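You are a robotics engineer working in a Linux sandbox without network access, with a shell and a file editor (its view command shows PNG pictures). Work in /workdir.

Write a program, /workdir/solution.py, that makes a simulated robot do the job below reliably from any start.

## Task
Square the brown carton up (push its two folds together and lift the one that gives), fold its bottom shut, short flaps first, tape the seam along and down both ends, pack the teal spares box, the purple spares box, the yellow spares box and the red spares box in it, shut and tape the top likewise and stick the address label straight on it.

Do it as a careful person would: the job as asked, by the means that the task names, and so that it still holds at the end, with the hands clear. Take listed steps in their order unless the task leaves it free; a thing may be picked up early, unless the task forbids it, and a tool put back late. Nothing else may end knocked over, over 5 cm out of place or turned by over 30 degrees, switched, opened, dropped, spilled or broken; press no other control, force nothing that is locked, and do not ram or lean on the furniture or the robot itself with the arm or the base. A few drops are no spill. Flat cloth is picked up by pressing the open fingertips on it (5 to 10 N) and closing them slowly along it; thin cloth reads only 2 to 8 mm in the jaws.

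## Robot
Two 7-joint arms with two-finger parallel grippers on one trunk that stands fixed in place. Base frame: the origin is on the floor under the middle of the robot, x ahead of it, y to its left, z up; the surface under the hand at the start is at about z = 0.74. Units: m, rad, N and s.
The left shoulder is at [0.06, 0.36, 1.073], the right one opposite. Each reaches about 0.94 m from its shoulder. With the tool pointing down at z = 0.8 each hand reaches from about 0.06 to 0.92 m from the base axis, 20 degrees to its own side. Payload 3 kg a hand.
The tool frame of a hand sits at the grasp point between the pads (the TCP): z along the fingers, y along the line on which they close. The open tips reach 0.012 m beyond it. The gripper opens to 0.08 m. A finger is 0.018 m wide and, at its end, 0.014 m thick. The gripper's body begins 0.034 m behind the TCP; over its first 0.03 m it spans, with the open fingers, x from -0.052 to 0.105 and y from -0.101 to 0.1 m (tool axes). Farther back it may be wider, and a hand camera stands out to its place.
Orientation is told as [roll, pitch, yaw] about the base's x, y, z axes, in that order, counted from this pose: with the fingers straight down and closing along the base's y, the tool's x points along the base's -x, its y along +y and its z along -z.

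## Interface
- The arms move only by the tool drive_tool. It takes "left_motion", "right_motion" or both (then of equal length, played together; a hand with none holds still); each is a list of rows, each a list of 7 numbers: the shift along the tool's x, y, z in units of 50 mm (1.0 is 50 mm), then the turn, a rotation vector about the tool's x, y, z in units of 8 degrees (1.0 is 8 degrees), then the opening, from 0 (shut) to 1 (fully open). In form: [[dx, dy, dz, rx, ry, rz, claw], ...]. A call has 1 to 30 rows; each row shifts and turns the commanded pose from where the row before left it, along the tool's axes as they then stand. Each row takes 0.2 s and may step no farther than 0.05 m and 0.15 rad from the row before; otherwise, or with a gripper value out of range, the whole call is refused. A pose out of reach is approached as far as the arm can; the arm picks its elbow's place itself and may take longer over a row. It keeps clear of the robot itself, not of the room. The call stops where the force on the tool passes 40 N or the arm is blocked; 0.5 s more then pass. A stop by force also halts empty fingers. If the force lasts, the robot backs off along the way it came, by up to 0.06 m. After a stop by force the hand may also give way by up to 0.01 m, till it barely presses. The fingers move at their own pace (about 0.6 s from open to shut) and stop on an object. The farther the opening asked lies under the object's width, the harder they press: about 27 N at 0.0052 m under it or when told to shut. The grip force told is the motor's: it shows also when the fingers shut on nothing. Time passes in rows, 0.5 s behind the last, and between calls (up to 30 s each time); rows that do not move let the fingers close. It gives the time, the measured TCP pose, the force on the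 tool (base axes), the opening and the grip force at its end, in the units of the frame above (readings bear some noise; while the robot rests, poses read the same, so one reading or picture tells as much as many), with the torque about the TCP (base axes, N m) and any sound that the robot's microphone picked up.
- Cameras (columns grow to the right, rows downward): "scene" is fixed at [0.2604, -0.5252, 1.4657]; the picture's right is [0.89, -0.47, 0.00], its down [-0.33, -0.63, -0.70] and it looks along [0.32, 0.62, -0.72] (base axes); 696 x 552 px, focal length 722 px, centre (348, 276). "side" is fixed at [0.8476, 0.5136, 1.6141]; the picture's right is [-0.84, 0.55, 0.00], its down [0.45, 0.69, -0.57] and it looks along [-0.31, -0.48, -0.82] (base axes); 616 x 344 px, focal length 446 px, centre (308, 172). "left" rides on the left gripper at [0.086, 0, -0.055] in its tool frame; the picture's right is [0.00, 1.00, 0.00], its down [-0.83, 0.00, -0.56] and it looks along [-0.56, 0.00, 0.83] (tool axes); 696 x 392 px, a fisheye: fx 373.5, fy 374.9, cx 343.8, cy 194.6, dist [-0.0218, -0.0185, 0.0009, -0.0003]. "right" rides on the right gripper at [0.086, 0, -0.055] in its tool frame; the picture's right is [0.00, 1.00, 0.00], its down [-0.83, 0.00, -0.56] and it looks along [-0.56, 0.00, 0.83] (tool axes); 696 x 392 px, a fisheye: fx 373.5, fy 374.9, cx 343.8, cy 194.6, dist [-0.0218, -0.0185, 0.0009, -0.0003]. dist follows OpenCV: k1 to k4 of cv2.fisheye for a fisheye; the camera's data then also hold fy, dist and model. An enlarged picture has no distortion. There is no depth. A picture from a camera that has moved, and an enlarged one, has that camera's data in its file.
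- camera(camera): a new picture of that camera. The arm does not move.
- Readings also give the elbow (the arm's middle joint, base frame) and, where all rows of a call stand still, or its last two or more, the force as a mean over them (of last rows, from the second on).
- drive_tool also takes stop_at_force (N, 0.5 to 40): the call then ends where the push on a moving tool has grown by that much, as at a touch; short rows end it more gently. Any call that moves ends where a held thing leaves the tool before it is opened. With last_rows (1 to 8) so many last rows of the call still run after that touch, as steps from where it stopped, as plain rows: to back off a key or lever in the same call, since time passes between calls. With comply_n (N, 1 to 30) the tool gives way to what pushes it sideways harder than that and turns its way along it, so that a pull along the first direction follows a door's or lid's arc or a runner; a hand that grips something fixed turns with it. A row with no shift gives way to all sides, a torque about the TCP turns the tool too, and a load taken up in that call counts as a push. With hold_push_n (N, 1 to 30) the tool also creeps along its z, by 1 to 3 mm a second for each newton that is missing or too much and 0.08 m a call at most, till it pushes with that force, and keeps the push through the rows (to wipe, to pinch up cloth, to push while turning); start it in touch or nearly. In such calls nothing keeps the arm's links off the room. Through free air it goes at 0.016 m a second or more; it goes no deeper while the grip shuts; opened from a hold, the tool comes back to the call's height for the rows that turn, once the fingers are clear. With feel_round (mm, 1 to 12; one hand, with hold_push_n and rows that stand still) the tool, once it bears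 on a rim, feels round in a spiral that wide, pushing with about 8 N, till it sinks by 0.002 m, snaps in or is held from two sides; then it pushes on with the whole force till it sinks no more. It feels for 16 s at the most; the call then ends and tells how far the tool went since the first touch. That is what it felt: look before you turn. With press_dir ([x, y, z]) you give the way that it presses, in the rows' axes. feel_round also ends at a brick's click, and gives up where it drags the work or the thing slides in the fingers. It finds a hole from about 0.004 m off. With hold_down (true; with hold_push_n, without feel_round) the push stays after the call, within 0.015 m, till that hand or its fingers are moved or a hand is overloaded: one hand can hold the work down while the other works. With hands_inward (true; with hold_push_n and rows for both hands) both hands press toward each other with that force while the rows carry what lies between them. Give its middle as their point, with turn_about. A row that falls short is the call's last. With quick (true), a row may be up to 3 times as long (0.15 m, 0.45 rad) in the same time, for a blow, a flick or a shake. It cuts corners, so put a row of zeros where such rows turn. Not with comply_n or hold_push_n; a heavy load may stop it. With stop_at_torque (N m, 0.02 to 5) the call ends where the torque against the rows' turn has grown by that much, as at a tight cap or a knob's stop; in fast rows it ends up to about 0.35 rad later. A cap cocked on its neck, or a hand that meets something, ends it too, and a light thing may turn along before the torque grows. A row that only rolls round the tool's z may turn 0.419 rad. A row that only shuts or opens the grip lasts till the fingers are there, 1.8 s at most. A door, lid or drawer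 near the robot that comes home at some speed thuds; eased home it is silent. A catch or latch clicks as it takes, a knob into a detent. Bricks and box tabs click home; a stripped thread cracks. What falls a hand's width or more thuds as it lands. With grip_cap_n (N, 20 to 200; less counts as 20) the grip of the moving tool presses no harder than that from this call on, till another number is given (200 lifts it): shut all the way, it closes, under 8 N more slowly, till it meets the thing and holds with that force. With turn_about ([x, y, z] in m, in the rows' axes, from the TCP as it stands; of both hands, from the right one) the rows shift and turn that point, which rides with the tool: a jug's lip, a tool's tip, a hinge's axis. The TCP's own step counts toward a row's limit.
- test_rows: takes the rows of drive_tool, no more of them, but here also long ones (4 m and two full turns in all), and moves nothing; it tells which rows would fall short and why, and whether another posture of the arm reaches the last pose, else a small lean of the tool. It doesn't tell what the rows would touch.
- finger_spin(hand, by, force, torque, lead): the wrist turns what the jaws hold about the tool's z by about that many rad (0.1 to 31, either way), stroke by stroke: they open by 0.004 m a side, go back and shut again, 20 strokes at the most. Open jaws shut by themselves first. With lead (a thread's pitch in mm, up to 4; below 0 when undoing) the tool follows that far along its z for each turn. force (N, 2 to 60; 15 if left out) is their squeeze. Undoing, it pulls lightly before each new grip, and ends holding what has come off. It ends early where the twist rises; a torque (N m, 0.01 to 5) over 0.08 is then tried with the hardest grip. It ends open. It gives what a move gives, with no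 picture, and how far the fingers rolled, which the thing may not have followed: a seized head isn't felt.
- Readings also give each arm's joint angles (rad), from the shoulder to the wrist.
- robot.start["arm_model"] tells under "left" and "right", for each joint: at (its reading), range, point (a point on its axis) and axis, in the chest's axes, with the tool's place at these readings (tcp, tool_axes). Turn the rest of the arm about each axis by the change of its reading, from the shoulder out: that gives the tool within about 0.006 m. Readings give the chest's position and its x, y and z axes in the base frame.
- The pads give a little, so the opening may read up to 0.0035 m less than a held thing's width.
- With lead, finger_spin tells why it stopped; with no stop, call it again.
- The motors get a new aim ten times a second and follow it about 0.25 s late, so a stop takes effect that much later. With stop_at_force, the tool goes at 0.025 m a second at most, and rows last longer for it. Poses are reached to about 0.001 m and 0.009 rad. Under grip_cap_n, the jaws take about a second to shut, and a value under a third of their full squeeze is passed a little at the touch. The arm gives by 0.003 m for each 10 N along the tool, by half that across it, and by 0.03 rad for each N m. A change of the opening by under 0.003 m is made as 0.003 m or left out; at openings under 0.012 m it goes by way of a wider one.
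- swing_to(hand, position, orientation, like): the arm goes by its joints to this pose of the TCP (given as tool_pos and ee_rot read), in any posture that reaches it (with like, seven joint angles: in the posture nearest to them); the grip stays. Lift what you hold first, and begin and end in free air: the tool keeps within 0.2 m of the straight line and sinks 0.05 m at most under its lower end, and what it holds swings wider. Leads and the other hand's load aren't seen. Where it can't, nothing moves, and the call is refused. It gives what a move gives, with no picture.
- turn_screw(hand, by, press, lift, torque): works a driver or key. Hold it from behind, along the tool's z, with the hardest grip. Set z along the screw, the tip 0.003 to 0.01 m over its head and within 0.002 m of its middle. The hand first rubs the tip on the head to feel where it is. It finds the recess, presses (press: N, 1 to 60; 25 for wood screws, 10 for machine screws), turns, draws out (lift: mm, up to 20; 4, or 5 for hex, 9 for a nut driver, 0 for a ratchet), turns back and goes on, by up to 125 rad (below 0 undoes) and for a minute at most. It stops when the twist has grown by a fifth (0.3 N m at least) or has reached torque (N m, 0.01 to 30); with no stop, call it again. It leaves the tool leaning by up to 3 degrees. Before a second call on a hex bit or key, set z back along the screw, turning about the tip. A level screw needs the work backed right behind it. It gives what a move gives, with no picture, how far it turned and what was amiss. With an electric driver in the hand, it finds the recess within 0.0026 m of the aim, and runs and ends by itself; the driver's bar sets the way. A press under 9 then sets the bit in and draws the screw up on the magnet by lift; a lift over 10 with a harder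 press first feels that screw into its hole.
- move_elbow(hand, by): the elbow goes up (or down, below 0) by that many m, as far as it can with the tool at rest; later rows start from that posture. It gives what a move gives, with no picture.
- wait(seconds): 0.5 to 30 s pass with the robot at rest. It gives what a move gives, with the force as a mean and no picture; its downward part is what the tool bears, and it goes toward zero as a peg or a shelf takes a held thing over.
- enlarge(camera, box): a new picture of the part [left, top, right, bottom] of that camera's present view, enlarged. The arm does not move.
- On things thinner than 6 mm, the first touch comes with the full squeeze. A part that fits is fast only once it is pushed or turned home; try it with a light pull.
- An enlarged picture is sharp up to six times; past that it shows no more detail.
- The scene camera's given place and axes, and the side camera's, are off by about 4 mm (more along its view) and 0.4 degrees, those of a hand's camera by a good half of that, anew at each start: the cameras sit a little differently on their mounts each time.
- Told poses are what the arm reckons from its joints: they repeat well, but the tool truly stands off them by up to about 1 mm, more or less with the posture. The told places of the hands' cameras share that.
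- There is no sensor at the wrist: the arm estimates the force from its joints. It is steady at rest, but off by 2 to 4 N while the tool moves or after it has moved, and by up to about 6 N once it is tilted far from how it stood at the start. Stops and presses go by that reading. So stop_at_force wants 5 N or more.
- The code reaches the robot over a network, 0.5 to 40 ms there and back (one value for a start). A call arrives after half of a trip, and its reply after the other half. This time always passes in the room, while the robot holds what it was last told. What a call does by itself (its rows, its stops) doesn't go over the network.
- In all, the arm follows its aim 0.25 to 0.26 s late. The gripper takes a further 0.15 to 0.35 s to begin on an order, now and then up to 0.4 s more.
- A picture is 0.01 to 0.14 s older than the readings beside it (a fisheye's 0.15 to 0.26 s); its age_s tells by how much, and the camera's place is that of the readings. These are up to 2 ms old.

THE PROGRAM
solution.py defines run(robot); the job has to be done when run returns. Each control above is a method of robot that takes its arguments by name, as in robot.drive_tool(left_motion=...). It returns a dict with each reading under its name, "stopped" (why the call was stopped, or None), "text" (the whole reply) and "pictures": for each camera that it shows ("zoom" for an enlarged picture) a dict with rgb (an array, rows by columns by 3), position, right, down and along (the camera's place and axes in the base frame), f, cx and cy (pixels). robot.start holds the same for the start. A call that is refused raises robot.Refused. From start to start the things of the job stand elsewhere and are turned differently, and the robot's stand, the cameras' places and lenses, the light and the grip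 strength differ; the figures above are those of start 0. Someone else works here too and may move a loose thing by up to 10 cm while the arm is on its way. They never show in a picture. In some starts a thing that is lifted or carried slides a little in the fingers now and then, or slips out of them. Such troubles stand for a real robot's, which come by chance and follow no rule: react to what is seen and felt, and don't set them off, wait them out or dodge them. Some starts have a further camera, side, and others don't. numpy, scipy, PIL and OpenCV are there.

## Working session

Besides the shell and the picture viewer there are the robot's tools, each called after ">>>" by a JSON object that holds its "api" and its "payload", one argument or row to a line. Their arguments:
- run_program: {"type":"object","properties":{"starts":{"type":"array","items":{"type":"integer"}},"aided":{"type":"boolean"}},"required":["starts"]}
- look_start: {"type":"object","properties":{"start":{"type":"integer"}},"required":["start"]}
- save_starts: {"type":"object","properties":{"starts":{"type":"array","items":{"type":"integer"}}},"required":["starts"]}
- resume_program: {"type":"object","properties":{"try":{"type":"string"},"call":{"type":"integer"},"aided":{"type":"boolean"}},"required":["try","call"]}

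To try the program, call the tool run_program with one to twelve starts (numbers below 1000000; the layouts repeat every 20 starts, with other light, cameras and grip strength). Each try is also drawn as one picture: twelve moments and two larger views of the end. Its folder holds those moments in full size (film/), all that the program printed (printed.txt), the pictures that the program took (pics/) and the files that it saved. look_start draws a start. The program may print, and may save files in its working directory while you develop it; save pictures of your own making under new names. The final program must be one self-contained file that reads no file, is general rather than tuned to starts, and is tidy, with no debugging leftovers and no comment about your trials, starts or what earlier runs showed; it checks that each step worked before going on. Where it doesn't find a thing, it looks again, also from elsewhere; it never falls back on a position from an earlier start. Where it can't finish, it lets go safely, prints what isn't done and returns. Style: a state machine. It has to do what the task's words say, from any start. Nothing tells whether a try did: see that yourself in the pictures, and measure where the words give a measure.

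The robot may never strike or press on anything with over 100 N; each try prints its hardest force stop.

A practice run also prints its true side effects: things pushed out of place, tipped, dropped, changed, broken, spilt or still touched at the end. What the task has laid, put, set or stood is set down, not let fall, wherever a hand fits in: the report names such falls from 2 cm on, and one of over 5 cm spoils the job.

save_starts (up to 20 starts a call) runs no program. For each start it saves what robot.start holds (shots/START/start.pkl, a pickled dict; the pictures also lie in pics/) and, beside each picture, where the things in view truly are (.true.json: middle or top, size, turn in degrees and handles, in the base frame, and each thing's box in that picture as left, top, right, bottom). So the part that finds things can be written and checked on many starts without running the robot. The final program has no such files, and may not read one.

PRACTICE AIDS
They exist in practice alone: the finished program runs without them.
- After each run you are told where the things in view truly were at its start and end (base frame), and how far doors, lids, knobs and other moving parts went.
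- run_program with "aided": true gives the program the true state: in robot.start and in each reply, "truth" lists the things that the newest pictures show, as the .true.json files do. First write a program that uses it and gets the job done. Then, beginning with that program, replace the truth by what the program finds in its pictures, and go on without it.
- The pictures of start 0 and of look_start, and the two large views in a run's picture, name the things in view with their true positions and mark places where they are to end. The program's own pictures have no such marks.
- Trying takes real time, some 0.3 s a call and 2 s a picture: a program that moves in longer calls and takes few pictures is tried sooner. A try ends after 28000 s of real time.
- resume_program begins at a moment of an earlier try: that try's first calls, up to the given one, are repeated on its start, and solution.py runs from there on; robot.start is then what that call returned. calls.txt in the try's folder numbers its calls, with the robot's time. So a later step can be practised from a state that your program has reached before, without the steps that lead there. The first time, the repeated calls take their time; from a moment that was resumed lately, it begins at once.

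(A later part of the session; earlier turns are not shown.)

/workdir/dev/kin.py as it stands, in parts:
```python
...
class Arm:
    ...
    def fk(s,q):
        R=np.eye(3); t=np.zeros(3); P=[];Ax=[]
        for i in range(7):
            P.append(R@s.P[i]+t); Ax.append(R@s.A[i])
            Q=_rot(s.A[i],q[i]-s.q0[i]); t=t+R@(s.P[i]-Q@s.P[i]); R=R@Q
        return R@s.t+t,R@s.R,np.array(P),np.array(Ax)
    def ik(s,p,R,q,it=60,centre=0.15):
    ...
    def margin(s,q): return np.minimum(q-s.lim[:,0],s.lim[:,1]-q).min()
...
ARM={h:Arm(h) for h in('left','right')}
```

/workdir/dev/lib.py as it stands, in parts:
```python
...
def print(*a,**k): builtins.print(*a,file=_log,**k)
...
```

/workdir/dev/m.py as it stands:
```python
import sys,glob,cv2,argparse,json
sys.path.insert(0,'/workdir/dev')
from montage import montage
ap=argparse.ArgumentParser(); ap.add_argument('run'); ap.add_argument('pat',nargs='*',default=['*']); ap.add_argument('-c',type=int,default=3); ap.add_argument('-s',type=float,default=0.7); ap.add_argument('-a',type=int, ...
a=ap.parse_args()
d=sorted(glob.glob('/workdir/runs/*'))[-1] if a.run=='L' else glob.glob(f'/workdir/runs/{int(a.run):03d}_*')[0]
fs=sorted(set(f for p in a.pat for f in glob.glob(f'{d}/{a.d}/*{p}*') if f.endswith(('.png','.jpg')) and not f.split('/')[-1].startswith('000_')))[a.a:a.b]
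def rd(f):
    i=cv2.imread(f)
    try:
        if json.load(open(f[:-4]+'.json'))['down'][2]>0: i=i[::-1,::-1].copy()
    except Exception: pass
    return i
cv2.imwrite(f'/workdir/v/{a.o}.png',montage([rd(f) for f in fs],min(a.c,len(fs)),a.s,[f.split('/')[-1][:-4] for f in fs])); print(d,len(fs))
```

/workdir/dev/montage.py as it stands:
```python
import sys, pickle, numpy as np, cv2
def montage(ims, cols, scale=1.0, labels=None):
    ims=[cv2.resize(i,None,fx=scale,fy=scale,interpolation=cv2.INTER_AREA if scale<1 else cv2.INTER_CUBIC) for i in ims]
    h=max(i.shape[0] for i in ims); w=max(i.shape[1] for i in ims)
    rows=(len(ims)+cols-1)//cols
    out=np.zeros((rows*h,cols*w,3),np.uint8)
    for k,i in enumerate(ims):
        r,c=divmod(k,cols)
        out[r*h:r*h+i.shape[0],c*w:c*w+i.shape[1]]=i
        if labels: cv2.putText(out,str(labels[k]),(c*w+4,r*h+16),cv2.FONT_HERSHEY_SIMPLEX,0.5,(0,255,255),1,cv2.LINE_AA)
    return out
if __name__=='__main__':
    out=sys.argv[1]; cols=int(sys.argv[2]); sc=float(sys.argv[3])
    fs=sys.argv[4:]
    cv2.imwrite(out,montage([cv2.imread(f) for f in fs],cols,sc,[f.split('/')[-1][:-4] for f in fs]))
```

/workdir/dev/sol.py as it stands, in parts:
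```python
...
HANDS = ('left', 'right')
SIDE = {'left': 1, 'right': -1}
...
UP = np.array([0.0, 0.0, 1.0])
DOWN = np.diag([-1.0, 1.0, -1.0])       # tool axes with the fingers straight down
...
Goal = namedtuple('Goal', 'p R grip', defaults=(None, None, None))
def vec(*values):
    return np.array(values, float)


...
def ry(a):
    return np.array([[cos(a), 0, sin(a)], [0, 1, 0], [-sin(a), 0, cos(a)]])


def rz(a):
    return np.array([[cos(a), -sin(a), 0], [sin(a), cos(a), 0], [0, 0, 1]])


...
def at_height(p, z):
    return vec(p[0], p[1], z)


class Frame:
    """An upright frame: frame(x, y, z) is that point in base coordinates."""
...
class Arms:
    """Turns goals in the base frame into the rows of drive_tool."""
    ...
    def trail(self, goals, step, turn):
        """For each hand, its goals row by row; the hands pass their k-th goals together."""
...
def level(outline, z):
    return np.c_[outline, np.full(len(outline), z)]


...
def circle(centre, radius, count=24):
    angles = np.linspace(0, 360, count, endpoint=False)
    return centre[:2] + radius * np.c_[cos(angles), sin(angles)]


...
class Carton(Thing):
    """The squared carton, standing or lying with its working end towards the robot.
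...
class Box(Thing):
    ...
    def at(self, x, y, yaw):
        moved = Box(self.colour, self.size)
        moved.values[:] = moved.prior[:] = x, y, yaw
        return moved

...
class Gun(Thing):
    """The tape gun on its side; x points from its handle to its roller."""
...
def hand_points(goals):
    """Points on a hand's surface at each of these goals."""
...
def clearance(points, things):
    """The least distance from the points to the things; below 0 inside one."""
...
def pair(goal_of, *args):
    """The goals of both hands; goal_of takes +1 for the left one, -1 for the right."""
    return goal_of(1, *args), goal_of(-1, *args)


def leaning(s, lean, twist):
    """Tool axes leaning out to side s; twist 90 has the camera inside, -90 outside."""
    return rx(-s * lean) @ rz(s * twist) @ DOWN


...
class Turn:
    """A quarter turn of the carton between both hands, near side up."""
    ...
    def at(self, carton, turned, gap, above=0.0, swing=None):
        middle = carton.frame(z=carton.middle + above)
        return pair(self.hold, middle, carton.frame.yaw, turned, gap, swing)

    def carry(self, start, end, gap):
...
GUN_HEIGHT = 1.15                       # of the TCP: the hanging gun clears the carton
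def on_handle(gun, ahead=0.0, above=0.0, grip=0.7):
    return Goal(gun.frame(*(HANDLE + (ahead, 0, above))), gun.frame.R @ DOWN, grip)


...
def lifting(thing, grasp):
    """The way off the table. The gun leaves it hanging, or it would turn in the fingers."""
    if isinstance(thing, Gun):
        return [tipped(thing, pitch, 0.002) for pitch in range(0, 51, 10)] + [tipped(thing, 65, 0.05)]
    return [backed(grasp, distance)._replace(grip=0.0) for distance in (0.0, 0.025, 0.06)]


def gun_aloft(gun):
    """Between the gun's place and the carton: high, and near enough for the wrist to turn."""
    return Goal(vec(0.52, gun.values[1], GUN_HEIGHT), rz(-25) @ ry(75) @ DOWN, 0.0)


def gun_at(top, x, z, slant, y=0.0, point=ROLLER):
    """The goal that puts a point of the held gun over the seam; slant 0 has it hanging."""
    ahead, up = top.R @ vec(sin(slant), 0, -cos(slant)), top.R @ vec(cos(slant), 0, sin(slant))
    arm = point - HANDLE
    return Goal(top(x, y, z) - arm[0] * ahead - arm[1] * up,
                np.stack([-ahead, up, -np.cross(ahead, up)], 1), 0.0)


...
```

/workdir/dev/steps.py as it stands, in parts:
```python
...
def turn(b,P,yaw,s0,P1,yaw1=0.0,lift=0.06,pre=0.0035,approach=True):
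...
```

View /workdir/v/m.png

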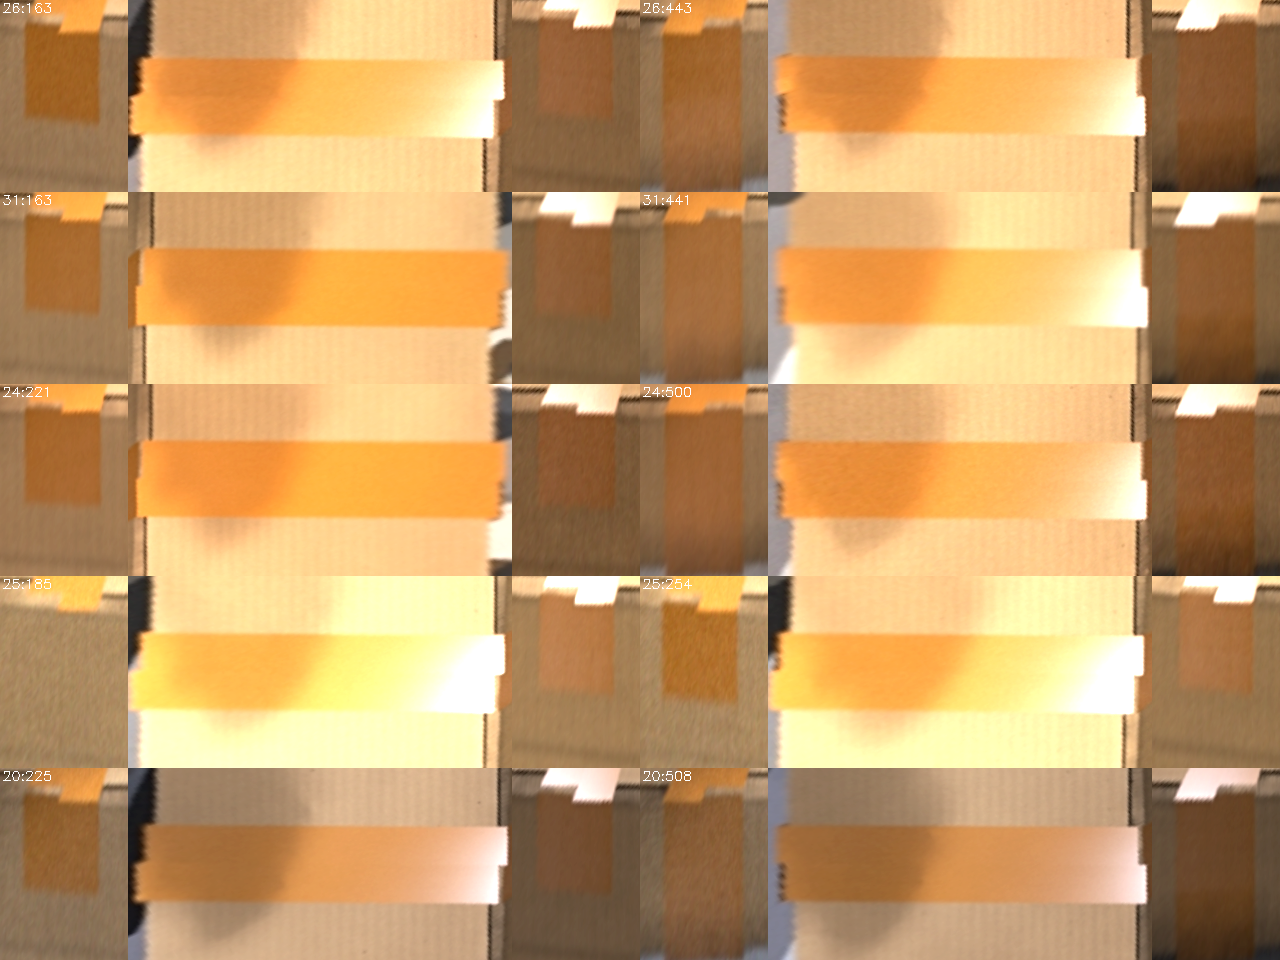

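```bash
cd /workdir; cat dev/gt.py; for s in 31 26 25; do echo S$s; grep -E "tape_near_end" runs/091_start$s/trace.txt | sed -E 's/ q\[[^]]*\] el\[[^]]*\]//g; s/ [0-9]+s tape_near_end:/ /; s/ [0-9]+s tape:[0-9]+>tape_near_end:/ /; s/>roll:[0-9]+//; s/T\[[^]]*\] w[^ ]* g[^ ]*//; s/0\././g' | cut -c1-110; done
```

```text
import sys,re,glob,numpy as np
d=glob.glob(f'/workdir/runs/{int(sys.argv[1]):03d}_start{sys.argv[2]}')[0]; a=np.radians(27); X=np.array([np.cos(a),np.sin(a),0]); Y=np.array([-np.sin(a),np.cos(a),0])
out=[]
for l in open(d+'/trace.txt'):
    if not re.search(r'roll:|tape_near_end:\d+ |tape_far_end:\d+ ',l): 
        if out and out[-1]!='\n': out.append('\n') if 'tape:' not in l else 0
        continue
    m=re.search(r'R\[(.*?)\] F\[(.*?)\] T\[(.*?)\] w(\S+)',l); F,T=(np.array(m[i].split(),float) for i in (2,3))
    out.append(f"{l.split()[0]}:{F@X:.0f},{F[2]:.0f},{T@Y:.2f},{float(m[4])*1e3:.1f}{'S' if 'snap' in l else ''}{'r'*l.split('] [')[-1].count('rip') if 'rip' in l.split('el[')[-1] else ''}")
print(d[-12:],' '.join(out))
S31
141 1712 R[.455 -.132 1.107] F[1.9 1.9 12.1]  ['rip, rip, rip'] 
142 1714 R[.428 -.146 1.107] F[2.1 .5 -.1]   
143 1715 R[.306 -.21 1.019] F[1.9 -.4 .0]  ['rip'] 
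145 1717 R[.288 -.218 1.004] F[1.3 -1.1 -2.4]  ['rip'] 
146 1719 R[.291 -.216 .999] F[-6.2 -4.0 -1.2]   
147 1720 R[.292 -.216 .962] F[-4.6 -2.0 -.4]  ['rip'] 
148 1722 R[.29 -.218 .962] F[.8 -1.2 -2.8]   
149 1725 R[.351 -.186 1.036] F[.8 1.4 -4.7]   
150 1725 R[.355 -.184 1.036] F[.1 -.7 -1.2]   
151 1725 R[.357 -.182 1.036] F[-1.8 -.7 -1.6]  ['snap'] 
152 1730 R[.33 -.197 1.036] F[.9 .2 -3.9]   
421 1712 R[.454 -.134 1.027] F[1.4 -.1 11.4]  ['rip, rip, rip, rip'] 
422 1714 R[.428 -.148 1.028] F[1.3 .8 -.9]   
423 1715 R[.309 -.215 .94] F[.8 1.0 -1.7]  ['rip'] 
425 1717 R[.291 -.224 .925] F[-1.0 -.5 -2.0]   
426 1719 R[.294 -.222 .921] F[-7.6 -5.4 -.7]  ['rip'] 
427 1720 R[.295 -.222 .883] F[-5.1 -6.0 -4.0]  ['rip'] 
428 1722 R[.294 -.223 .884] F[-.4 -1.7 -2.3]   
429 1725 R[.353 -.19 .958] F[.8 -1.4 -4.5]  ['snap, rip, snap, rip, snap, rip'] 
430 1730 R[.328 -.204 .957] F[-.7 .6 -3.1]   
S26
141 1712 R[.456 -.132 1.106] F[-3.2 -1.0 6.3]  ['rip, rip, rip'] 
142 1714 R[.429 -.146 1.107] F[-4.8 -.6 -3.2]   
143 1715 R[.308 -.213 1.019] F[-4.1 .1 -3.6]  ['rip'] 
145 1717 R[.289 -.221 1.003] F[-8.3 -1.1 -5.7]  ['rip'] 
146 1719 R[.293 -.218 .998] F[-1.3 -4.1 -5.7]   
147 1720 R[.293 -.218 .961] F[-9.2 -3.1 -4.4]  ['rip'] 
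148 1722 R[.292 -.219 .961] F[-4.8 -2.1 -6.4]   
149 1725 R[.353 -.187 1.036] F[-3.7 -1.7 -6.8]   
150 1725 R[.356 -.184 1.036] F[-3.5 -1.2 -6.9]   
151 1725 R[.358 -.184 1.036] F[-6.0 -1.0 -7.3]  ['snap'] 
152 1730 R[.332 -.197 1.036] F[-4.8 -1.4 -6.4]   
421 1712 R[.461 -.13 1.027] F[-2.9 -.8 8.7]  ['rip, rip, rip, rip'] 
422 1714 R[.435 -.145 1.028] F[-3.6 -.6 1.5]   
423 1715 R[.314 -.211 .94] F[-3.3 -2.7 -3.0]  ['rip, rip'] 
425 1717 R[.296 -.22 .924] F[-8.1 -2.8 -5.6]  ['rip'] 
426 1719 R[.3 -.218 .92] F[-12.4 -7.7 -5.0]   
427 1720 R[.299 -.218 .882] F[-11.1 -5.3 -4.4]  ['rip, snap, rip'] 
428 1722 R[.298 -.219 .882] F[-6.1 -3.1 -4.8]   
429 1725 R[.358 -.186 .957] F[-3.2 -1.3 -6.3]   
430 1725 R[.362 -.184 .957] F[-3.6 -3.2 -6.0]   
431 1725 R[.364 -.183 .957] F[-3.1 -3.8 -7.2]  ['snap'] 
432 1730 R[.338 -.197 .957] F[-3.3 -1.7 -5.4]   
S25
154 1712 R[.461 -.131 1.107] F[3.6 .6 16.4]  ['rip, rip, rip'] 
155 1714 R[.435 -.146 1.108] F[2.7 -.4 6.0]   
156 1715 R[.315 -.212 1.019] F[1.5 -.9 -2.7]  ['rip'] 
158 1717 R[.295 -.222 1.006] F[-5.1 -3.2 6.6]  ['rip'] 
159 1719 R[.299 -.219 1.002] F[-1.7 -8.3 8.3]   
160 1720 R[.298 -.222 .967] F[-18.4 -17.0 17.9]   
161 1719 R[.305 -.216 .999] F[3.1 .3 -5.7]   
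162 1720 R[.305 -.217 .962] F[2.4 -.8 -3.8]   
163 1719 R[.307 -.214 1.0] F[1.6 .0 -5.8]   
164 1720 R[.307 -.215 .962] F[2.5 -1.5 -5.8]   
165 1722 R[.298 -.219 .962] F[2.9 -.3 -5.5]   
166 1725 R[.358 -.186 1.036] F[2.5 -.1 -5.3]   
167 1725 R[.361 -.184 1.035] F[2.3 -.7 -4.5]   
168 1725 R[.364 -.183 1.035] F[1.7 .2 -5.7]   
169 1725 R[.367 -.181 1.035] F[1.5 -.6 -6.1]   
170 1725 R[.368 -.18 1.034] F[1.3 -.7 -5.4]   
171 1725 R[.37 -.18 1.035] F[1.5 -.8 -5.9]   
172 1725 R[.372 -.178 1.035] F[.5 -.3 -5.2]   
173 1725 R[.374 -.177 1.035] F[.9 -.7 -5.4]  ['snap'] 
174 1730 R[.347 -.191 1.035] F[3.1 -.9 -3.3]   
232 1712 R[.475 -.13 1.107] F[2.3 .5 15.3]  ['rip, rip, rip'] 
233 1714 R[.45 -.147 1.107] F[1.8 -.1 1.7]   
234 1715 R[.335 -.224 1.018] F[1.8 .1 -1.8]  ['rip'] 
236 1717 R[.318 -.235 1.002] F[.6 -2.2 -2.7]  ['rip'] 
237 1719 R[.322 -.232 .998] F[-4.2 -4.4 -3.8]   
238 1720 R[.322 -.231 .961] F[-4.9 -4.2 -3.7]  ['rip'] 
239 1722 R[.32 -.233 .961] F[2.6 -.4 -4.4]   
240 1725 R[.378 -.194 1.036] F[3.3 -.9 -5.5]   
241 1725 R[.381 -.192 1.036] F[1.6 -.6 -4.7]   
242 1725 R[.383 -.19 1.035] F[.5 -1.1 -6.1]  ['snap'] 
243 1730 R[.359 -.207 1.036] F[2.0 -1.1 -4.6]   
```

```bash
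cd /workdir/dev; ./T 91 29 195 198 q; cat > k7.py <<'E'
from w import *
from kin import ARM
class R0:
    start={h+k:v for h in HANDS for k,v in (('_grip_width',.08),('_ee_rot',[0,0,0]),('_tool_pos',[.5,0,1]))}
def follow(h,goals,q,centre=.02):
    A=ARM[h]; a=Arms(R0); a.aim[h]=goals[0][:2]; m=(9,0); e=0; qs=[]
    for g in a.trail({h:goals},.04,9)[h]:
        q,err=A.ik(g.p,g.R,q,it=12,centre=centre); mm=np.minimum(q-A.lim[:,0],A.lim[:,1]-q); m=min(m,(mm.min(),mm.argmin()+1)); e=max(e,err)
    return q,'%.2f(j%d)%s'%(*m,'!%.0f'%(e*1e3) if e>.002 else '')
def path(turn,start,end):
    return [(Goal(vec(.54,.3,1.09),DOWN,1),Goal(vec(.54,-.3,1.09),DOWN,1)),pair(over_side,start),turn.at(start,0,.025,.08,max(turn.swing,-20)),turn.at(start,0,.025,.06),turn.at(start,0,0),*turn.carry(start,end,0)[::3],turn.at(end,90,.03,.06),pair(over_side,end)]
def test(turn,start,end):
    P=path(turn,start,end)
    return ' '.join(follow(h,[p[k] for p in P],Arms.USUAL_JOINTS*vec(s,1,s,1,s,1,1))[1] for k,(h,s) in enumerate(SIDE.items()))
if __name__=='__main__':
  for swing,slope,gx in ((-35,12,-.045),(-50,12,-.045),(-20,12,-.045),(-35,20,-.045),(-35,20,-.02),(-20,20,-.03),(-10,18,-.03)):
    print(swing,slope,gx,' | '.join(test(Turn((gx,0),swing,slope),Carton(Frame(x,y,yaw),False,False),Carton(Frame(x,y,8),True,True)) for x,y,yaw in ((.532,-.094,28),(.548,-.078,34),(.485,-.128,28),(.48,-.17,30))))
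E
python3 k7.py
```

```text
195 rest:249 R[.54 -.3 1.09] w.0799 g.1 q[-.1 -.2 .2 2.2 .0 1.1 .1] el[.08 -.35 1.4]  
196 turn_over:1581 L[.403 .023 1.07] w.0799 g.1 q[.4 -.4 .4 2.6 .7 .5 1.8] el[-.0 .35 1.39] R[.565 -.277 1.07] w.0799 g.1 q[-.1 .0 .1 2.0 .5 1.4 .4] el[.15 -.36 1.39]  
197 turn_over:1582 L[.39 -.031 .96] w.0799 g.0 q[.5 -.0 .3 2.6 2.9 .7 -.2] el[.11 .31 1.39] R[.506 -.255 .945] w.0799 g.1 q[-.3 .4 .1 2.1 .9 1.7 .2] el[.26 -.4 1.33]  
198 let_go:1218 L[.393 -.024 .977] w.0799 g.1 q[.5 -.1 .3 2.6 2.8 .6 -.1] el[.09 .31 1.4] R[.52 -.261 .976] w.0799 g.1 q[-.2 .3 .1 2.1 .9 1.6 .2] el[.23 -.39 1.35]  
-35 12 -0.045 0.01(j5) 0.53(j7) | 0.00(j5)!36 0.50(j7) | 0.00(j5)!45 0.61(j7) | 0.00(j2)!94 0.64(j7)
-50 12 -0.045 0.00(j5)!14 0.79(j7) | 0.00(j5)!54 0.75(j7) | 0.00(j5)!65 0.67(j4) | 0.00(j2)!111 0.67(j4)
-20 12 -0.045 0.08(j5) 0.29(j7) | 0.00(j5)!14 0.25(j7) | 0.00(j5)!22 0.37(j7) | 0.00(j5)!72 0.39(j7)
-35 20 -0.045 0.00(j5)!40 0.49(j7) | 0.00(j5)!81 0.46(j7) | 0.00(j5)!91 0.58(j7) | 0.00(j5)!141 0.61(j7)
-35 20 -0.02 0.00(j5)!20 0.52(j7) | 0.00(j5)!60 0.49(j7) | 0.00(j5)!69 0.61(j7) | 0.00(j5)!118 0.64(j7)
-20 20 -0.03 0.04(j5) 0.27(j7) | 0.00(j5)!29 0.24(j7) | 0.00(j5)!40 0.36(j7) | 0.00(j5)!88 0.40(j7)
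-10 18 -0.03 0.14(j5) 0.12(j7) | 0.01(j5) 0.09(j7) | 0.00(j5)!6 0.21(j7) | 0.00(j5)!54 0.24(j7)
```

```bash
cd /workdir/dev; cat > k8.py <<'E'
from k7 import *
def left(turn,start,end):
    P=path(turn,start,end); return follow('left',[p[0] for p in P],Arms.USUAL_JOINTS)[1]
for swing in (-20,-10,0,10,20):
  for slope,gx in ((6,-.045),(12,-.045),(12,-.02)):
    print(swing,slope,gx,' | '.join(left(Turn((gx,0),swing,slope),Carton(Frame(x,y,yaw),False,False),Carton(Frame(x,y,8),True,True)) for x,y,yaw in ((.532,-.094,28),(.548,-.078,36),(.485,-.128,28),(.48,-.17,30),(.6,-.05,20))))
E
python3 k8.py; grep place ../runs/091_*/log.txt | cut -c1-60
```

```text
-20 6 -0.045 0.14(j5) | 0.00(j5)!14 | 0.00(j5)!2 | 0.00(j5)!52 | 0.33(j7)
-20 12 -0.045 0.08(j5) | 0.00(j5)!33 | 0.00(j5)!22 | 0.00(j5)!72 | 0.28(j7)
-20 12 -0.02 0.14(j5) | 0.00(j5)!13 | 0.00(j5) | 0.00(j5)!49 | 0.32(j7)
-10 6 -0.045 0.16(j5) | 0.00(j5)!6 | 0.02(j5) | 0.00(j5)!45 | 0.16(j7)
-10 12 -0.045 0.13(j5) | 0.00(j5)!17 | 0.00(j5)!7 | 0.00(j5)!54 | 0.11(j7)
-10 12 -0.02 0.19(j5) | 0.01(j5) | 0.04(j5) | 0.00(j5)!31 | 0.15(j7)
0 6 -0.045 0.08(j7) | 0.00(j5) | 0.04(j5) | 0.00(j5)!37 | 0.00(j7)!2
0 12 -0.045 0.04(j7) | 0.00(j5) | 0.03(j5) | 0.00(j5)!36 | 0.00(j7)!14
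0 12 -0.02 0.08(j7) | 0.06(j5) | 0.10(j5) | 0.00(j5)!14 | 0.00(j7)!2
10 6 -0.045 0.00(j7)!26 | 0.00(j7)!31 | 0.00(j7)!8 | 0.00(j5)!28 | 0.00(j7)!51
10 12 -0.045 0.00(j7)!35 | 0.00(j7)!40 | 0.00(j7)!17 | 0.00(j5)!18 | 0.00(j7)!61
10 12 -0.02 0.00(j7)!22 | 0.00(j7)!28 | 0.00(j7)!4 | 0.00(j7) | 0.00(j7)!50
20 6 -0.045 0.00(j7)!70 | 0.00(j7)!76 | 0.00(j7)!52 | 0.00(j5)!35 | 0.00(j7)!99
20 12 -0.045 0.00(j7)!79 | 0.00(j7)!85 | 0.00(j7)!59 | 0.00(j5)!50 | 0.00(j7)!108
20 12 -0.02 0.00(j7)!66 | 0.00(j7)!73 | 0.00(j7)!46 | 0.00(j7)!38 | 0.00(j7)!97
../runs/091_start20/log.txt:     place [0.535 -0.09] [0.2 1.
../runs/091_start24/log.txt:     place [0.535 -0.09] [-0.3 -
../runs/091_start25/log.txt:     place [0.535 -0.09] [-0.5 2
../runs/091_start26/log.txt:     place [0.535 -0.09] [-0.6 -
../runs/091_start27/log.txt:     place [0.535 -0.09] [0.5 0.
../runs/091_start28/log.txt:     place [0.535 -0.09] [0.7 1.
../runs/091_start29/log.txt:     place [0.485 -0.13] [1.0 0.
../runs/091_start30/log.txt:     place [0.535 -0.09] [-1.3 0
../runs/091_start31/log.txt:     place [0.535 -0.09] [1.7 2.
../runs/091_start32/log.txt:     place [0.535 -0.09] [-1.4 -
../runs/091_start34/log.txt:     place [0.535 -0.09] [0.6 1.
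../runs/091_start38/log.txt:     place [0.535 -0.09] [0.8 -1
```

```bash
cd /workdir/dev; cat > k8.py <<'E'
from k7 import *
def on_wall(s, top, gap, above=0.0,lean=45):
    R = top.R @ leaning(s, lean, -90)
    return Goal(top(0, s * (HALF_WIDTH + SKIN + gap), above - 0.035) - R @ (FINGER_EDGE*(-1,1,1)), R, 1.0)
for x,y in ((.535,-.09),(.485,-.13),(.485,-.17),(.535,-.17),(.56,-.06)):
    C=lambda yaw,l,s:Carton(Frame(x,y,yaw),l,s)
    print(x,y,'lay',*[test(LAY_DOWN,C(a,False,False),C(a,True,True))+' |' for a in (0,8)],'up',*[test(SET_UPRIGHT,C(a,True,True),C(27,False,True))+' |' for a in (0,8)],'stand',*[test(STAND_UP,Carton(Frame(.5,-.14,a),True,False),C(27,False,False))+' |' for a in (-6,16)])
    for y0 in (20,40):
        P=[(Goal(vec(.54,.3,1.09),DOWN,1),Goal(vec(.54,-.3,1.09),DOWN,1))]+[pair(on_wall,C(y0,False,False).top,.02,a) for a in (.15,0)]+[pair(on_wall,C(a,False,False).top,0) for a in (15,5)]+[pair(on_wall,C(5,False,False).top,.02,.15)]
        print('   swivel',y0,*[follow(h,[p[k] for p in P],Arms.USUAL_JOINTS*vec(s,1,s,1,s,1,1))[1] for k,(h,s) in enumerate(SIDE.items())],end='')
    print()
E
python3 k8.py
```

```text
0.535 -0.09 lay 0.54(j7) 0.52(j4) | 0.52(j4) 0.54(j7) | up 0.44(j4) 0.47(j4) | 0.44(j5) 0.61(j4) | stand 0.50(j4) 0.45(j4) | 0.26(j5) 0.69(j7) |
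   swivel 20 0.50(j4) 0.71(j4)   swivel 40 0.00(j1)!34 0.71(j4)
0.485 -0.13 lay 0.52(j4) 0.40(j4) | 0.45(j4) 0.54(j4) | up 0.29(j5) 0.34(j4) | 0.29(j5) 0.48(j4) | stand 0.41(j7) 0.45(j4) | 0.26(j5) 0.79(j4) |
   swivel 20 0.44(j4) 0.55(j4)   swivel 40 0.00(j6)!48 0.54(j4)
0.485 -0.17 lay 0.58(j7) 0.43(j4) | 0.40(j5) 0.57(j4) | up 0.23(j5) 0.38(j4) | 0.22(j5) 0.52(j4) | stand 0.28(j7) 0.45(j4) | 0.24(j7) 0.79(j4) |
   swivel 20 0.48(j4) 0.55(j4)   swivel 40 0.00(j6)!12 0.55(j4)
0.535 -0.17 lay 0.51(j7) 0.58(j4) | 0.50(j5) 0.56(j7) | up 0.33(j5) 0.52(j4) | 0.30(j5) 0.66(j4) | stand 0.27(j7) 0.45(j4) | 0.25(j7) 0.74(j7) |
   swivel 20 0.57(j4) 0.71(j4)   swivel 40 0.23(j5) 0.71(j4)
0.56 -0.06 lay 0.51(j7) 0.53(j7) | 0.55(j4) 0.49(j7) | up 0.47(j4) 0.54(j4) | 0.46(j4) 0.68(j4) | stand 0.52(j4) 0.45(j4) | 0.26(j5) 0.63(j7) |
   swivel 20 0.53(j4) 0.74(j4)   swivel 40 0.41(j4) 0.78(j4)
```

```bash
cd /workdir/dev; cat > k8.py <<'E'
from k7 import *
def on_wall(s, top, gap, above,lean,tw,sw):
    R = top.R @ ry(sw)@leaning(s, lean, tw)
    return Goal(top(0, s * (HALF_WIDTH + SKIN + gap), above - 0.035) - R @ (FINGER_EDGE*(np.sign(tw),1,1)), R, 1.0)
for lean,tw,sw in ((30,-90,0),(35,-90,0),(45,-90,0),(45,-90,20),(45,-90,-20),(35,90,0),(45,90,0),(45,90,-25)):
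  print(lean,tw,sw,end=': ')
  for x,y in ((.535,-.09),(.485,-.13),(.485,-.17)):
    C=lambda yaw,l,s:Carton(Frame(x,y,yaw),l,s)
    for y0 in (29,37):
        P=[(Goal(vec(.54,.3,1.09),DOWN,1),Goal(vec(.54,-.3,1.09),DOWN,1))]+[pair(on_wall,C(y0,False,False).top,.02,a,lean,tw,sw) for a in (.15,0)]+[pair(on_wall,C(a,False,False).top,0,0,lean,tw,sw) for a in (15,5)]+[pair(on_wall,C(5,False,False).top,.02,.15,lean,tw,sw)]
        print(*[follow(h,[p[k] for p in P],Arms.USUAL_JOINTS*vec(s,1,s,1,s,1,1))[1] for k,(h,s) in enumerate(SIDE.items())][:1],end=' | ')
  print()
E
python3 k8.py
```

```text
30 -90 0: 0.55(j4) | 0.51(j4) | 0.49(j4) | 0.39(j6) | 0.50(j6) | 0.43(j6) | 
35 -90 0: 0.51(j4) | 0.47(j4) | 0.45(j4) | 0.43(j4) | 0.51(j4) | 0.28(j6) | 
45 -90 0: 0.45(j4) | 0.40(j4) | 0.39(j4) | 0.00(j1)!61 | 0.44(j4) | 0.00(j1)!96 | 
45 -90 20: 0.53(j4) | 0.48(j4) | 0.46(j4) | 0.42(j4) | 0.50(j4) | 0.46(j4) | 
45 -90 -20: 0.00(j6)!62 | 0.00(j3)!90 | 0.00(j6)!83 | 0.00(j3)!76 | 0.00(j3)!54 | 0.00(j3)!65 | 
35 90 0: 0.02(j7) | 0.00(j7)!45 | 0.00(j7)!26 | 0.00(j7)!34 | 0.00(j7)!71 | 0.00(j7)!46 | 
45 90 0: 0.54(j4) | 0.25(j5) | 0.34(j5) | 0.00(j5)!11 | 0.29(j5) | 0.06(j5) | 
45 90 -25: 0.00(j5)!184 | 0.24(j5) | 0.06(j5) | 0.00(j6)!133 | 0.00(j6)!96 | 0.00(j3)!502 | 
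```

```bash
cd /workdir; dev/T 91 34 163 174 q; dev/T 91 34 169 169;  dev/T 91 20 181 189 q | tail -4; python3 dev/m.py 91 >/dev/null; python3 - <<'E'
import cv2,glob,numpy as np
fs=sorted(glob.glob('/workdir/runs/091_start34/film/*.png')); print([f.split('/')[-1] for f in fs])
E
```

```text
163 reach_down:1317 R[.575 -.53 .769] w.0559 g.1 q[-.2 .5 -.1 2.2 .1 .4 -1.0] el[.29 -.42 1.3]  
164 take_gun:1396 R[.575 -.53 .769] w.027 g.1 q[-.2 .5 -.1 2.2 .1 .4 -1.0] el[.29 -.42 1.3]  
165 take_gun:1397 R[.589 -.521 .769] w.027 g.0 q[-.2 .6 -.1 2.2 .1 .4 -.9] el[.29 -.41 1.3]  
166 pick_up:1323 R[.589 -.521 .769] w.022 g43.3 q[-.2 .6 -.1 2.2 .1 .4 -.9] el[.29 -.41 1.3]  
168 pick_up:1329 R[.585 -.523 .967] w.022 g42.8 q[.2 .7 -.4 1.5 -.4 1.9 -.7] el[.33 -.33 1.26]  
169 tape:1663 L[.547 -.033 1.24] w.0802 g.0 q[.5 -.0 .1 1.8 .2 1.0 -.5] el[.12 .32 1.39] R[.525 -.49 1.145] w.0224 g42.9 q[.0 .8 -.6 1.0 .3 2.7 -.2] el[.33 -.4 1.25]  stopped in row 12 (right hand): t
170 let_go:1218 L[.546 .001 1.225] w.0802 g.0 q[.5 -.1 .1 1.9 .2 1.0 -.5] el[.1 .33 1.4] R[.533 -.499 1.114] w.022 g43.2 q[.1 .8 -.5 1.0 .1 2.6 -.3] el[.34 -.39 1.25]  
171 let_go:1219 L[.541 .01 1.248] w.0802 g.0 q[.5 -.1 .1 1.9 .2 1.0 -.5] el[.1 .33 1.4]  
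172 put_down:1358 R[.585 -.525 .998] w.022 g42.4 q[.2 .7 -.3 1.4 -.5 1.9 -.7] el[.32 -.34 1.27]  
174 put_down:1360 R[.585 -.527 .804] w.022 g43.0 q[-.1 .5 -.2 2.1 -.1 .6 -.8] el[.28 -.4 1.31]  
169 tape:1663 L[.547 -.033 1.24] F[-.4 .8 -1.5] T[-.01 -.05 -.02] w.0802 g.0 R[.525 -.49 1.145] F[.9 -2.7 -7.6] T[.14 .12 .45] w.0224 g42.9  stopped in row 12 (right hand): the arm was blocked; the co
185 tape:1668 L[.51 -.106 1.016] w.0558 g.1 q[.8 .3 .1 1.8 -.2 1.0 1.4] el[.18 .23 1.35]  
187 tape:1671 L[.51 -.106 .977] w.0558 g.3 q[.8 .4 .1 1.8 -.2 .9 1.4] el[.19 .22 1.34]  
188 tape:1672 L[.51 -.107 .938] w.0544 g.1 q[.8 .4 .0 1.9 -.3 .8 1.5] el[.2 .21 1.33]  
189 tape_far_end:1691 R[.687 -.017 1.063] w.022 g22.8 q[.4 .8 -.3 1.3 1.6 1.9 .9] el[.34 -.28 1.22]  
['00_0s.png', '01_28s.png', '02_56s.png', '03_81s.png', '04_106s.png', '05_160s.png', '06_219s.png', '07_276s.png', '08_369s.png', '09_462s.png', '10_575s.png', '11_700s.png']
```

```bash
cd /workdir/dev; cat > k9.py <<'E'
from w import *
from kin import ARM
A=ARM['right']
class R0:
    start={h+k:v for h in HANDS for k,v in (('_grip_width',.08),('_ee_rot',[0,0,0]),('_tool_pos',[.5,0,1]))}
def gap(q):
    t,R,P,_=A.fk(q); a,b=P[3],P[5]; best=9
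    for x in (.125,.08):
        e=t+R@vec(x,0,0); u=np.clip((e-a)@(b-a)/((b-a)@(b-a)),0,1); best=min(best,np.linalg.norm(e-a-u*(b-a)))
    return best
def follow(goals,q):
    a=Arms(R0); a.aim['right']=goals[0][:2]; m=9; e=0; g0=9
    for g in a.trail({'right':goals},.03,6)['right']:
        q,err=A.ik(g.p,g.R,q,it=12,centre=.02); m=min(m,A.margin(q)); e=max(e,err); g0=min(g0,gap(q))
    return q,'%3.0f/%.2f%s'%(g0*1e3,m,'!' if e>.002 else '')
print('hit',gap(vec(.0,.8,-.6,1.0,.3,2.7,-.2)))
V={'now':lambda g:[gun_aloft(g)],
   'low':lambda g:[Goal(vec(.54,g.values[1],1.02),rz(-45)@ry(60)@DOWN,0.)],
   'low2':lambda g:[Goal(vec(.56,g.values[1],1.0),rz(-55)@ry(65)@DOWN,0.)],
   'mid':lambda g:[Goal(vec(.54,g.values[1],1.1),rz(-50)@ry(60)@DOWN,0.)],
   'in':lambda g:[Goal(vec(.54,-.4,1.05),rz(-50)@ry(60)@DOWN,0.)]}
for name,gv in (('34',(.602,-.49,30)),('34b',(.602,-.436,30)),('20',(.544,-.32,25)),('26',(.703,-.465,6)),('24',(.612,-.419,-11)),('30',(.633,-.469,-2)),('27',(.544,-.419,17)),('x',(.68,-.52,20))):
    g=Gun(*gv); out=[]
    top=Carton(Frame(.535,-.09,27),False,False).top; q=vec(-.2,.5,0,2.2,0,.4,-.4)
    lift=lifting(g,None); q0,a=follow([on_handle(g),*lift],q)
    for k,f in V.items():
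        q,b=follow([lift[-1],*f(g),gun_at(top,.06,.04,10,y=-.18)],q0)
        e=gun_at(top,-.16,-.045,36)
        q,_=follow([gun_at(top,.06,.04,10,y=-.18),e],q)
        q,d=follow([e,Goal(at_height(e.p,GUN_HEIGHT)),gun_aloft(g) if k=='now' else f(g)[0],lift[-1]._replace(p=lift[-1].p+.03*UP)],q)
        out+=[k,b,d,'|']
    print(name,a,*out)
E
python3 k9.py
```

```text
hit 0.019436941579099053
34 186/0.85 now   8/0.36   3/0.36 | low 103/0.88  99/0.36 | low2  86/0.79  81/0.36 | mid  82/0.77  78/0.36 | in 101/0.87  95/0.36 |
34b 174/0.80 now  26/0.44  21/0.36 | low 107/0.90 102/0.36 | low2  94/0.83  88/0.36 | mid  90/0.81  85/0.36 | in 102/0.88  97/0.36 |
20 147/0.56 now  67/0.59  62/0.36 | low 124/0.98 117/0.36 | low2 118/0.96 112/0.36 | mid 114/0.93 108/0.36 | in 119/0.96 113/0.36 |
26 126/0.90 now  26/0.42  23/0.36 | low 104/0.88  96/0.36 | low2  93/0.83  86/0.36 | mid  91/0.82  84/0.36 | in 101/0.87  93/0.36 |
24 104/0.76 now  60/0.50  56/0.36 | low 104/0.89  94/0.36 | low2 104/0.89  94/0.36 | mid 104/0.89  94/0.36 | in 104/0.89  94/0.36 |
30 109/0.88 now  30/0.43  25/0.36 | low 102/0.87  94/0.36 | low2  96/0.84  87/0.36 | mid  94/0.83  86/0.36 | in 101/0.87  92/0.36 |
27 155/0.57 now  42/0.48  37/0.36 | low 121/0.94 116/0.36 | low2 114/0.94 109/0.36 | mid 108/0.90 103/0.36 | in 118/0.96 112/0.36 |
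x 175/0.90 now   6/0.32  12/0.34 | low  96/0.84  92/0.36 | low2  75/0.73  70/0.36 | mid  75/0.73  69/0.36 | in  97/0.84  91/0.36 |
```

```bash
cd /workdir/dev; cat >> k9.py <<'E'
print()
def pts(g):
    o=np.concatenate([np.concatenate([level(circle(ROLL,.055),z),level(np.array([[.154,-.063],[.154,-.03],[.12,0]]),z)]) for z in (0,.058)])
    return np.concatenate([hand_points([g]),(o-HANDLE)@(g.R@DOWN).T+g.p])
for z in (1.05,1.1):
  W=Goal(vec(.54,-.4,z),rz(-50)@ry(60)@DOWN,0.)
  for pl in (Frame(.535,-.09,27),Frame(.485,-.17,27)):
    c=Carton(pl,False,False,88,50); top=c.top; out=[]
    for gv in ((.602,-.49,30),(.544,-.36,25),(.703,-.465,6),(.612,-.419,-11)):
        g=Gun(*gv); lift=lifting(g,None); e=gun_at(top,-.16,-.045,36); q0,_=follow([on_handle(g),*lift],vec(-.2,.5,0,2.2,0,.4,-.4))
        for P,cc in (([lift[-1],W,gun_at(top,.06,.04,10,y=-.18)],c),([Goal(at_height(e.p,GUN_HEIGHT),e.R,0.),W,lift[-1]],Carton(pl,False,False,88,88))):
            a=Arms(R0); a.aim['right']=P[0][:2]
            out.append('%.0f'%(1e3*min(clearance(pts(x),[cc]) for x in a.trail({'right':P},.03,6)['right'])))
        out.append(follow([lift[-1],W,gun_at(top,.06,.04,10,y=-.18)],q0)[1])
    print(z,*out)
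E
python3 k9.py | tail -4
```

```text
1.05 67 33 101/0.87 67 33 118/0.96 67 33 101/0.87 67 33 104/0.89
1.05 67 14 101/0.85 29 14 118/0.87 67 14 101/0.87 67 14 104/0.89
1.1 67 43  90/0.81 67 43 110/0.91 67 43  95/0.84 67 43 104/0.89
1.1 67 32  90/0.81 29 32 110/0.86 67 32  95/0.84 67 32 104/0.89
```

```bash
cd /workdir; head -30 runs/091_start28/log.txt | cut -c1-170; dev/T 91 28 49 53 q; dev/T 91 28 51 51; grep -c . runs/091_start28/log.txt
```

```text
[0|0s] survey
     place [0.535 -0.09] [0.7 1.7 -6.3 -0.0 0.0 -0.1] [-1.2 1.5 -1.0 -0.2 -0.1 0.3] Leaflet[0.801 0.091] [-10.6] s0.94
[16|26s] clear
     24 near Gun[0.574 -0.316] [18.8] s0.91 err[-0.8 0.7 0.8]
     26 near Gun[0.574 -0.316] [18.9] s0.89 err[-0.8 0.7 0.9]
     32 held Gun [-0.0 0.5 0.2 0.1 1.3] s0.89 true[0.0 1.0 0.0] tilt0
     35 held Gun [0.0 1.1 1.2 1.8 -0.5] s0.95 true[1.0 0.0 1.0] tilt66
[42|71s] clear
    51 drag:1515 drive_tool  stopped in row 5 (left hand): the force on the tool passed its limit at 40 N (the readings are from  
!! clear: stopped in row 5 (left hand): the force on the tool passed its limit at 40 N (the readings are from after the stop); the commanded pose is now the measured one
[56|90s] clear
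    65 drag:1515 drive_tool  stopped in row 4 (left hand): the force on the tool passed its limit at 40 N (the readings are from  
!! clear: stopped in row 4 (left hand): the force on the tool passed its limit at 40 N (the readings are from after the stop); the commanded pose is now the measured one
[70|110s] clear
    79 drag:1515 drive_tool  stopped in row 3 (left hand): the force on the tool passed its limit at 40 N (the readings are from  
!! clear: stopped in row 3 (left hand): the force on the tool passed its limit at 40 N (the readings are from after the stop); the commanded pose is now the measured one
[84|129s] clear
    93 drag:1515 drive_tool  stopped in row 5 (left hand): the force on the tool passed its limit at 40 N (the readings are from  
!! clear: stopped in row 5 (left hand): the force on the tool passed its limit at 40 N (the readings are from after the stop); the commanded pose is now the measured one
[98|148s] clear
[111|168s] clear
    120 drag:1515 drive_tool  stopped in row 3 (left hand): the force on the tool passed its limit at 40 N (the readings are from  
!! clear: stopped in row 3 (left hand): the force on the tool passed its limit at 40 N (the readings are from after the stop); the commanded pose is now the measured one
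[125|188s] clear
[138|208s] clear
    147 drag:1515 drive_tool  stopped in row 12 (left hand): the force on the tool passed its limit at 40 N (the readings are from 
!! clear: stopped in row 12 (left hand): the force on the tool passed its limit at 40 N (the readings are from after the stop); the commanded pose is now the measured one
    148 let_go:1218 drive_tool  stopped in row 3 (left hand): the force on the tool passed its limit at 40 N (the readings are from  
!! letting go: stopped in row 3 (left hand): the force on the tool passed its limit at 40 N (the readings are from after the stop); the commanded pose is now the measured
[151|227s] clear
49 drag:1513 L[.431 .289 .841] w.0 g33.3 q[.2 .0 -.0 2.8 .0 .3 .2] el[.15 .34 1.39]  
50 drag:1514 L[.431 .289 .799] w.0 g33.7 q[.2 .2 -.0 2.8 .0 .2 .2] el[.2 .33 1.37]  
51 drag:1515 L[.431 .285 .794] w.0 g.1 q[.2 .2 -.0 2.8 .0 .2 .2] el[.2 .33 1.37]  stopped in row 5 (left hand): the force on the tool passed its limit at 40 N (the readings are from after the stop); t
52 let_go:1218 L[.432 .288 .799] w.0 g.0 q[.2 .2 -.0 2.8 .0 .2 .2] el[.2 .33 1.37]  
53 let_go:1219 L[.432 .289 .823] w.0 g.1 q[.2 .1 -.0 2.8 .0 .3 .2] el[.17 .34 1.38] R[.567 -.262 1.226] w.0799 g.1 q[-.1 -.0 .2 1.7 .0 1.7 .2] el[.13 -.34 1.39]  
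51 drag:1515 L[.431 .285 .794] F[-.4 .7 .6] T[.01 -.14 -.03] w.0 g.1  stopped in row 5 (left hand): the force on the tool passed its limit at 40 N (the readings are from after the stop); the commanded
49
```

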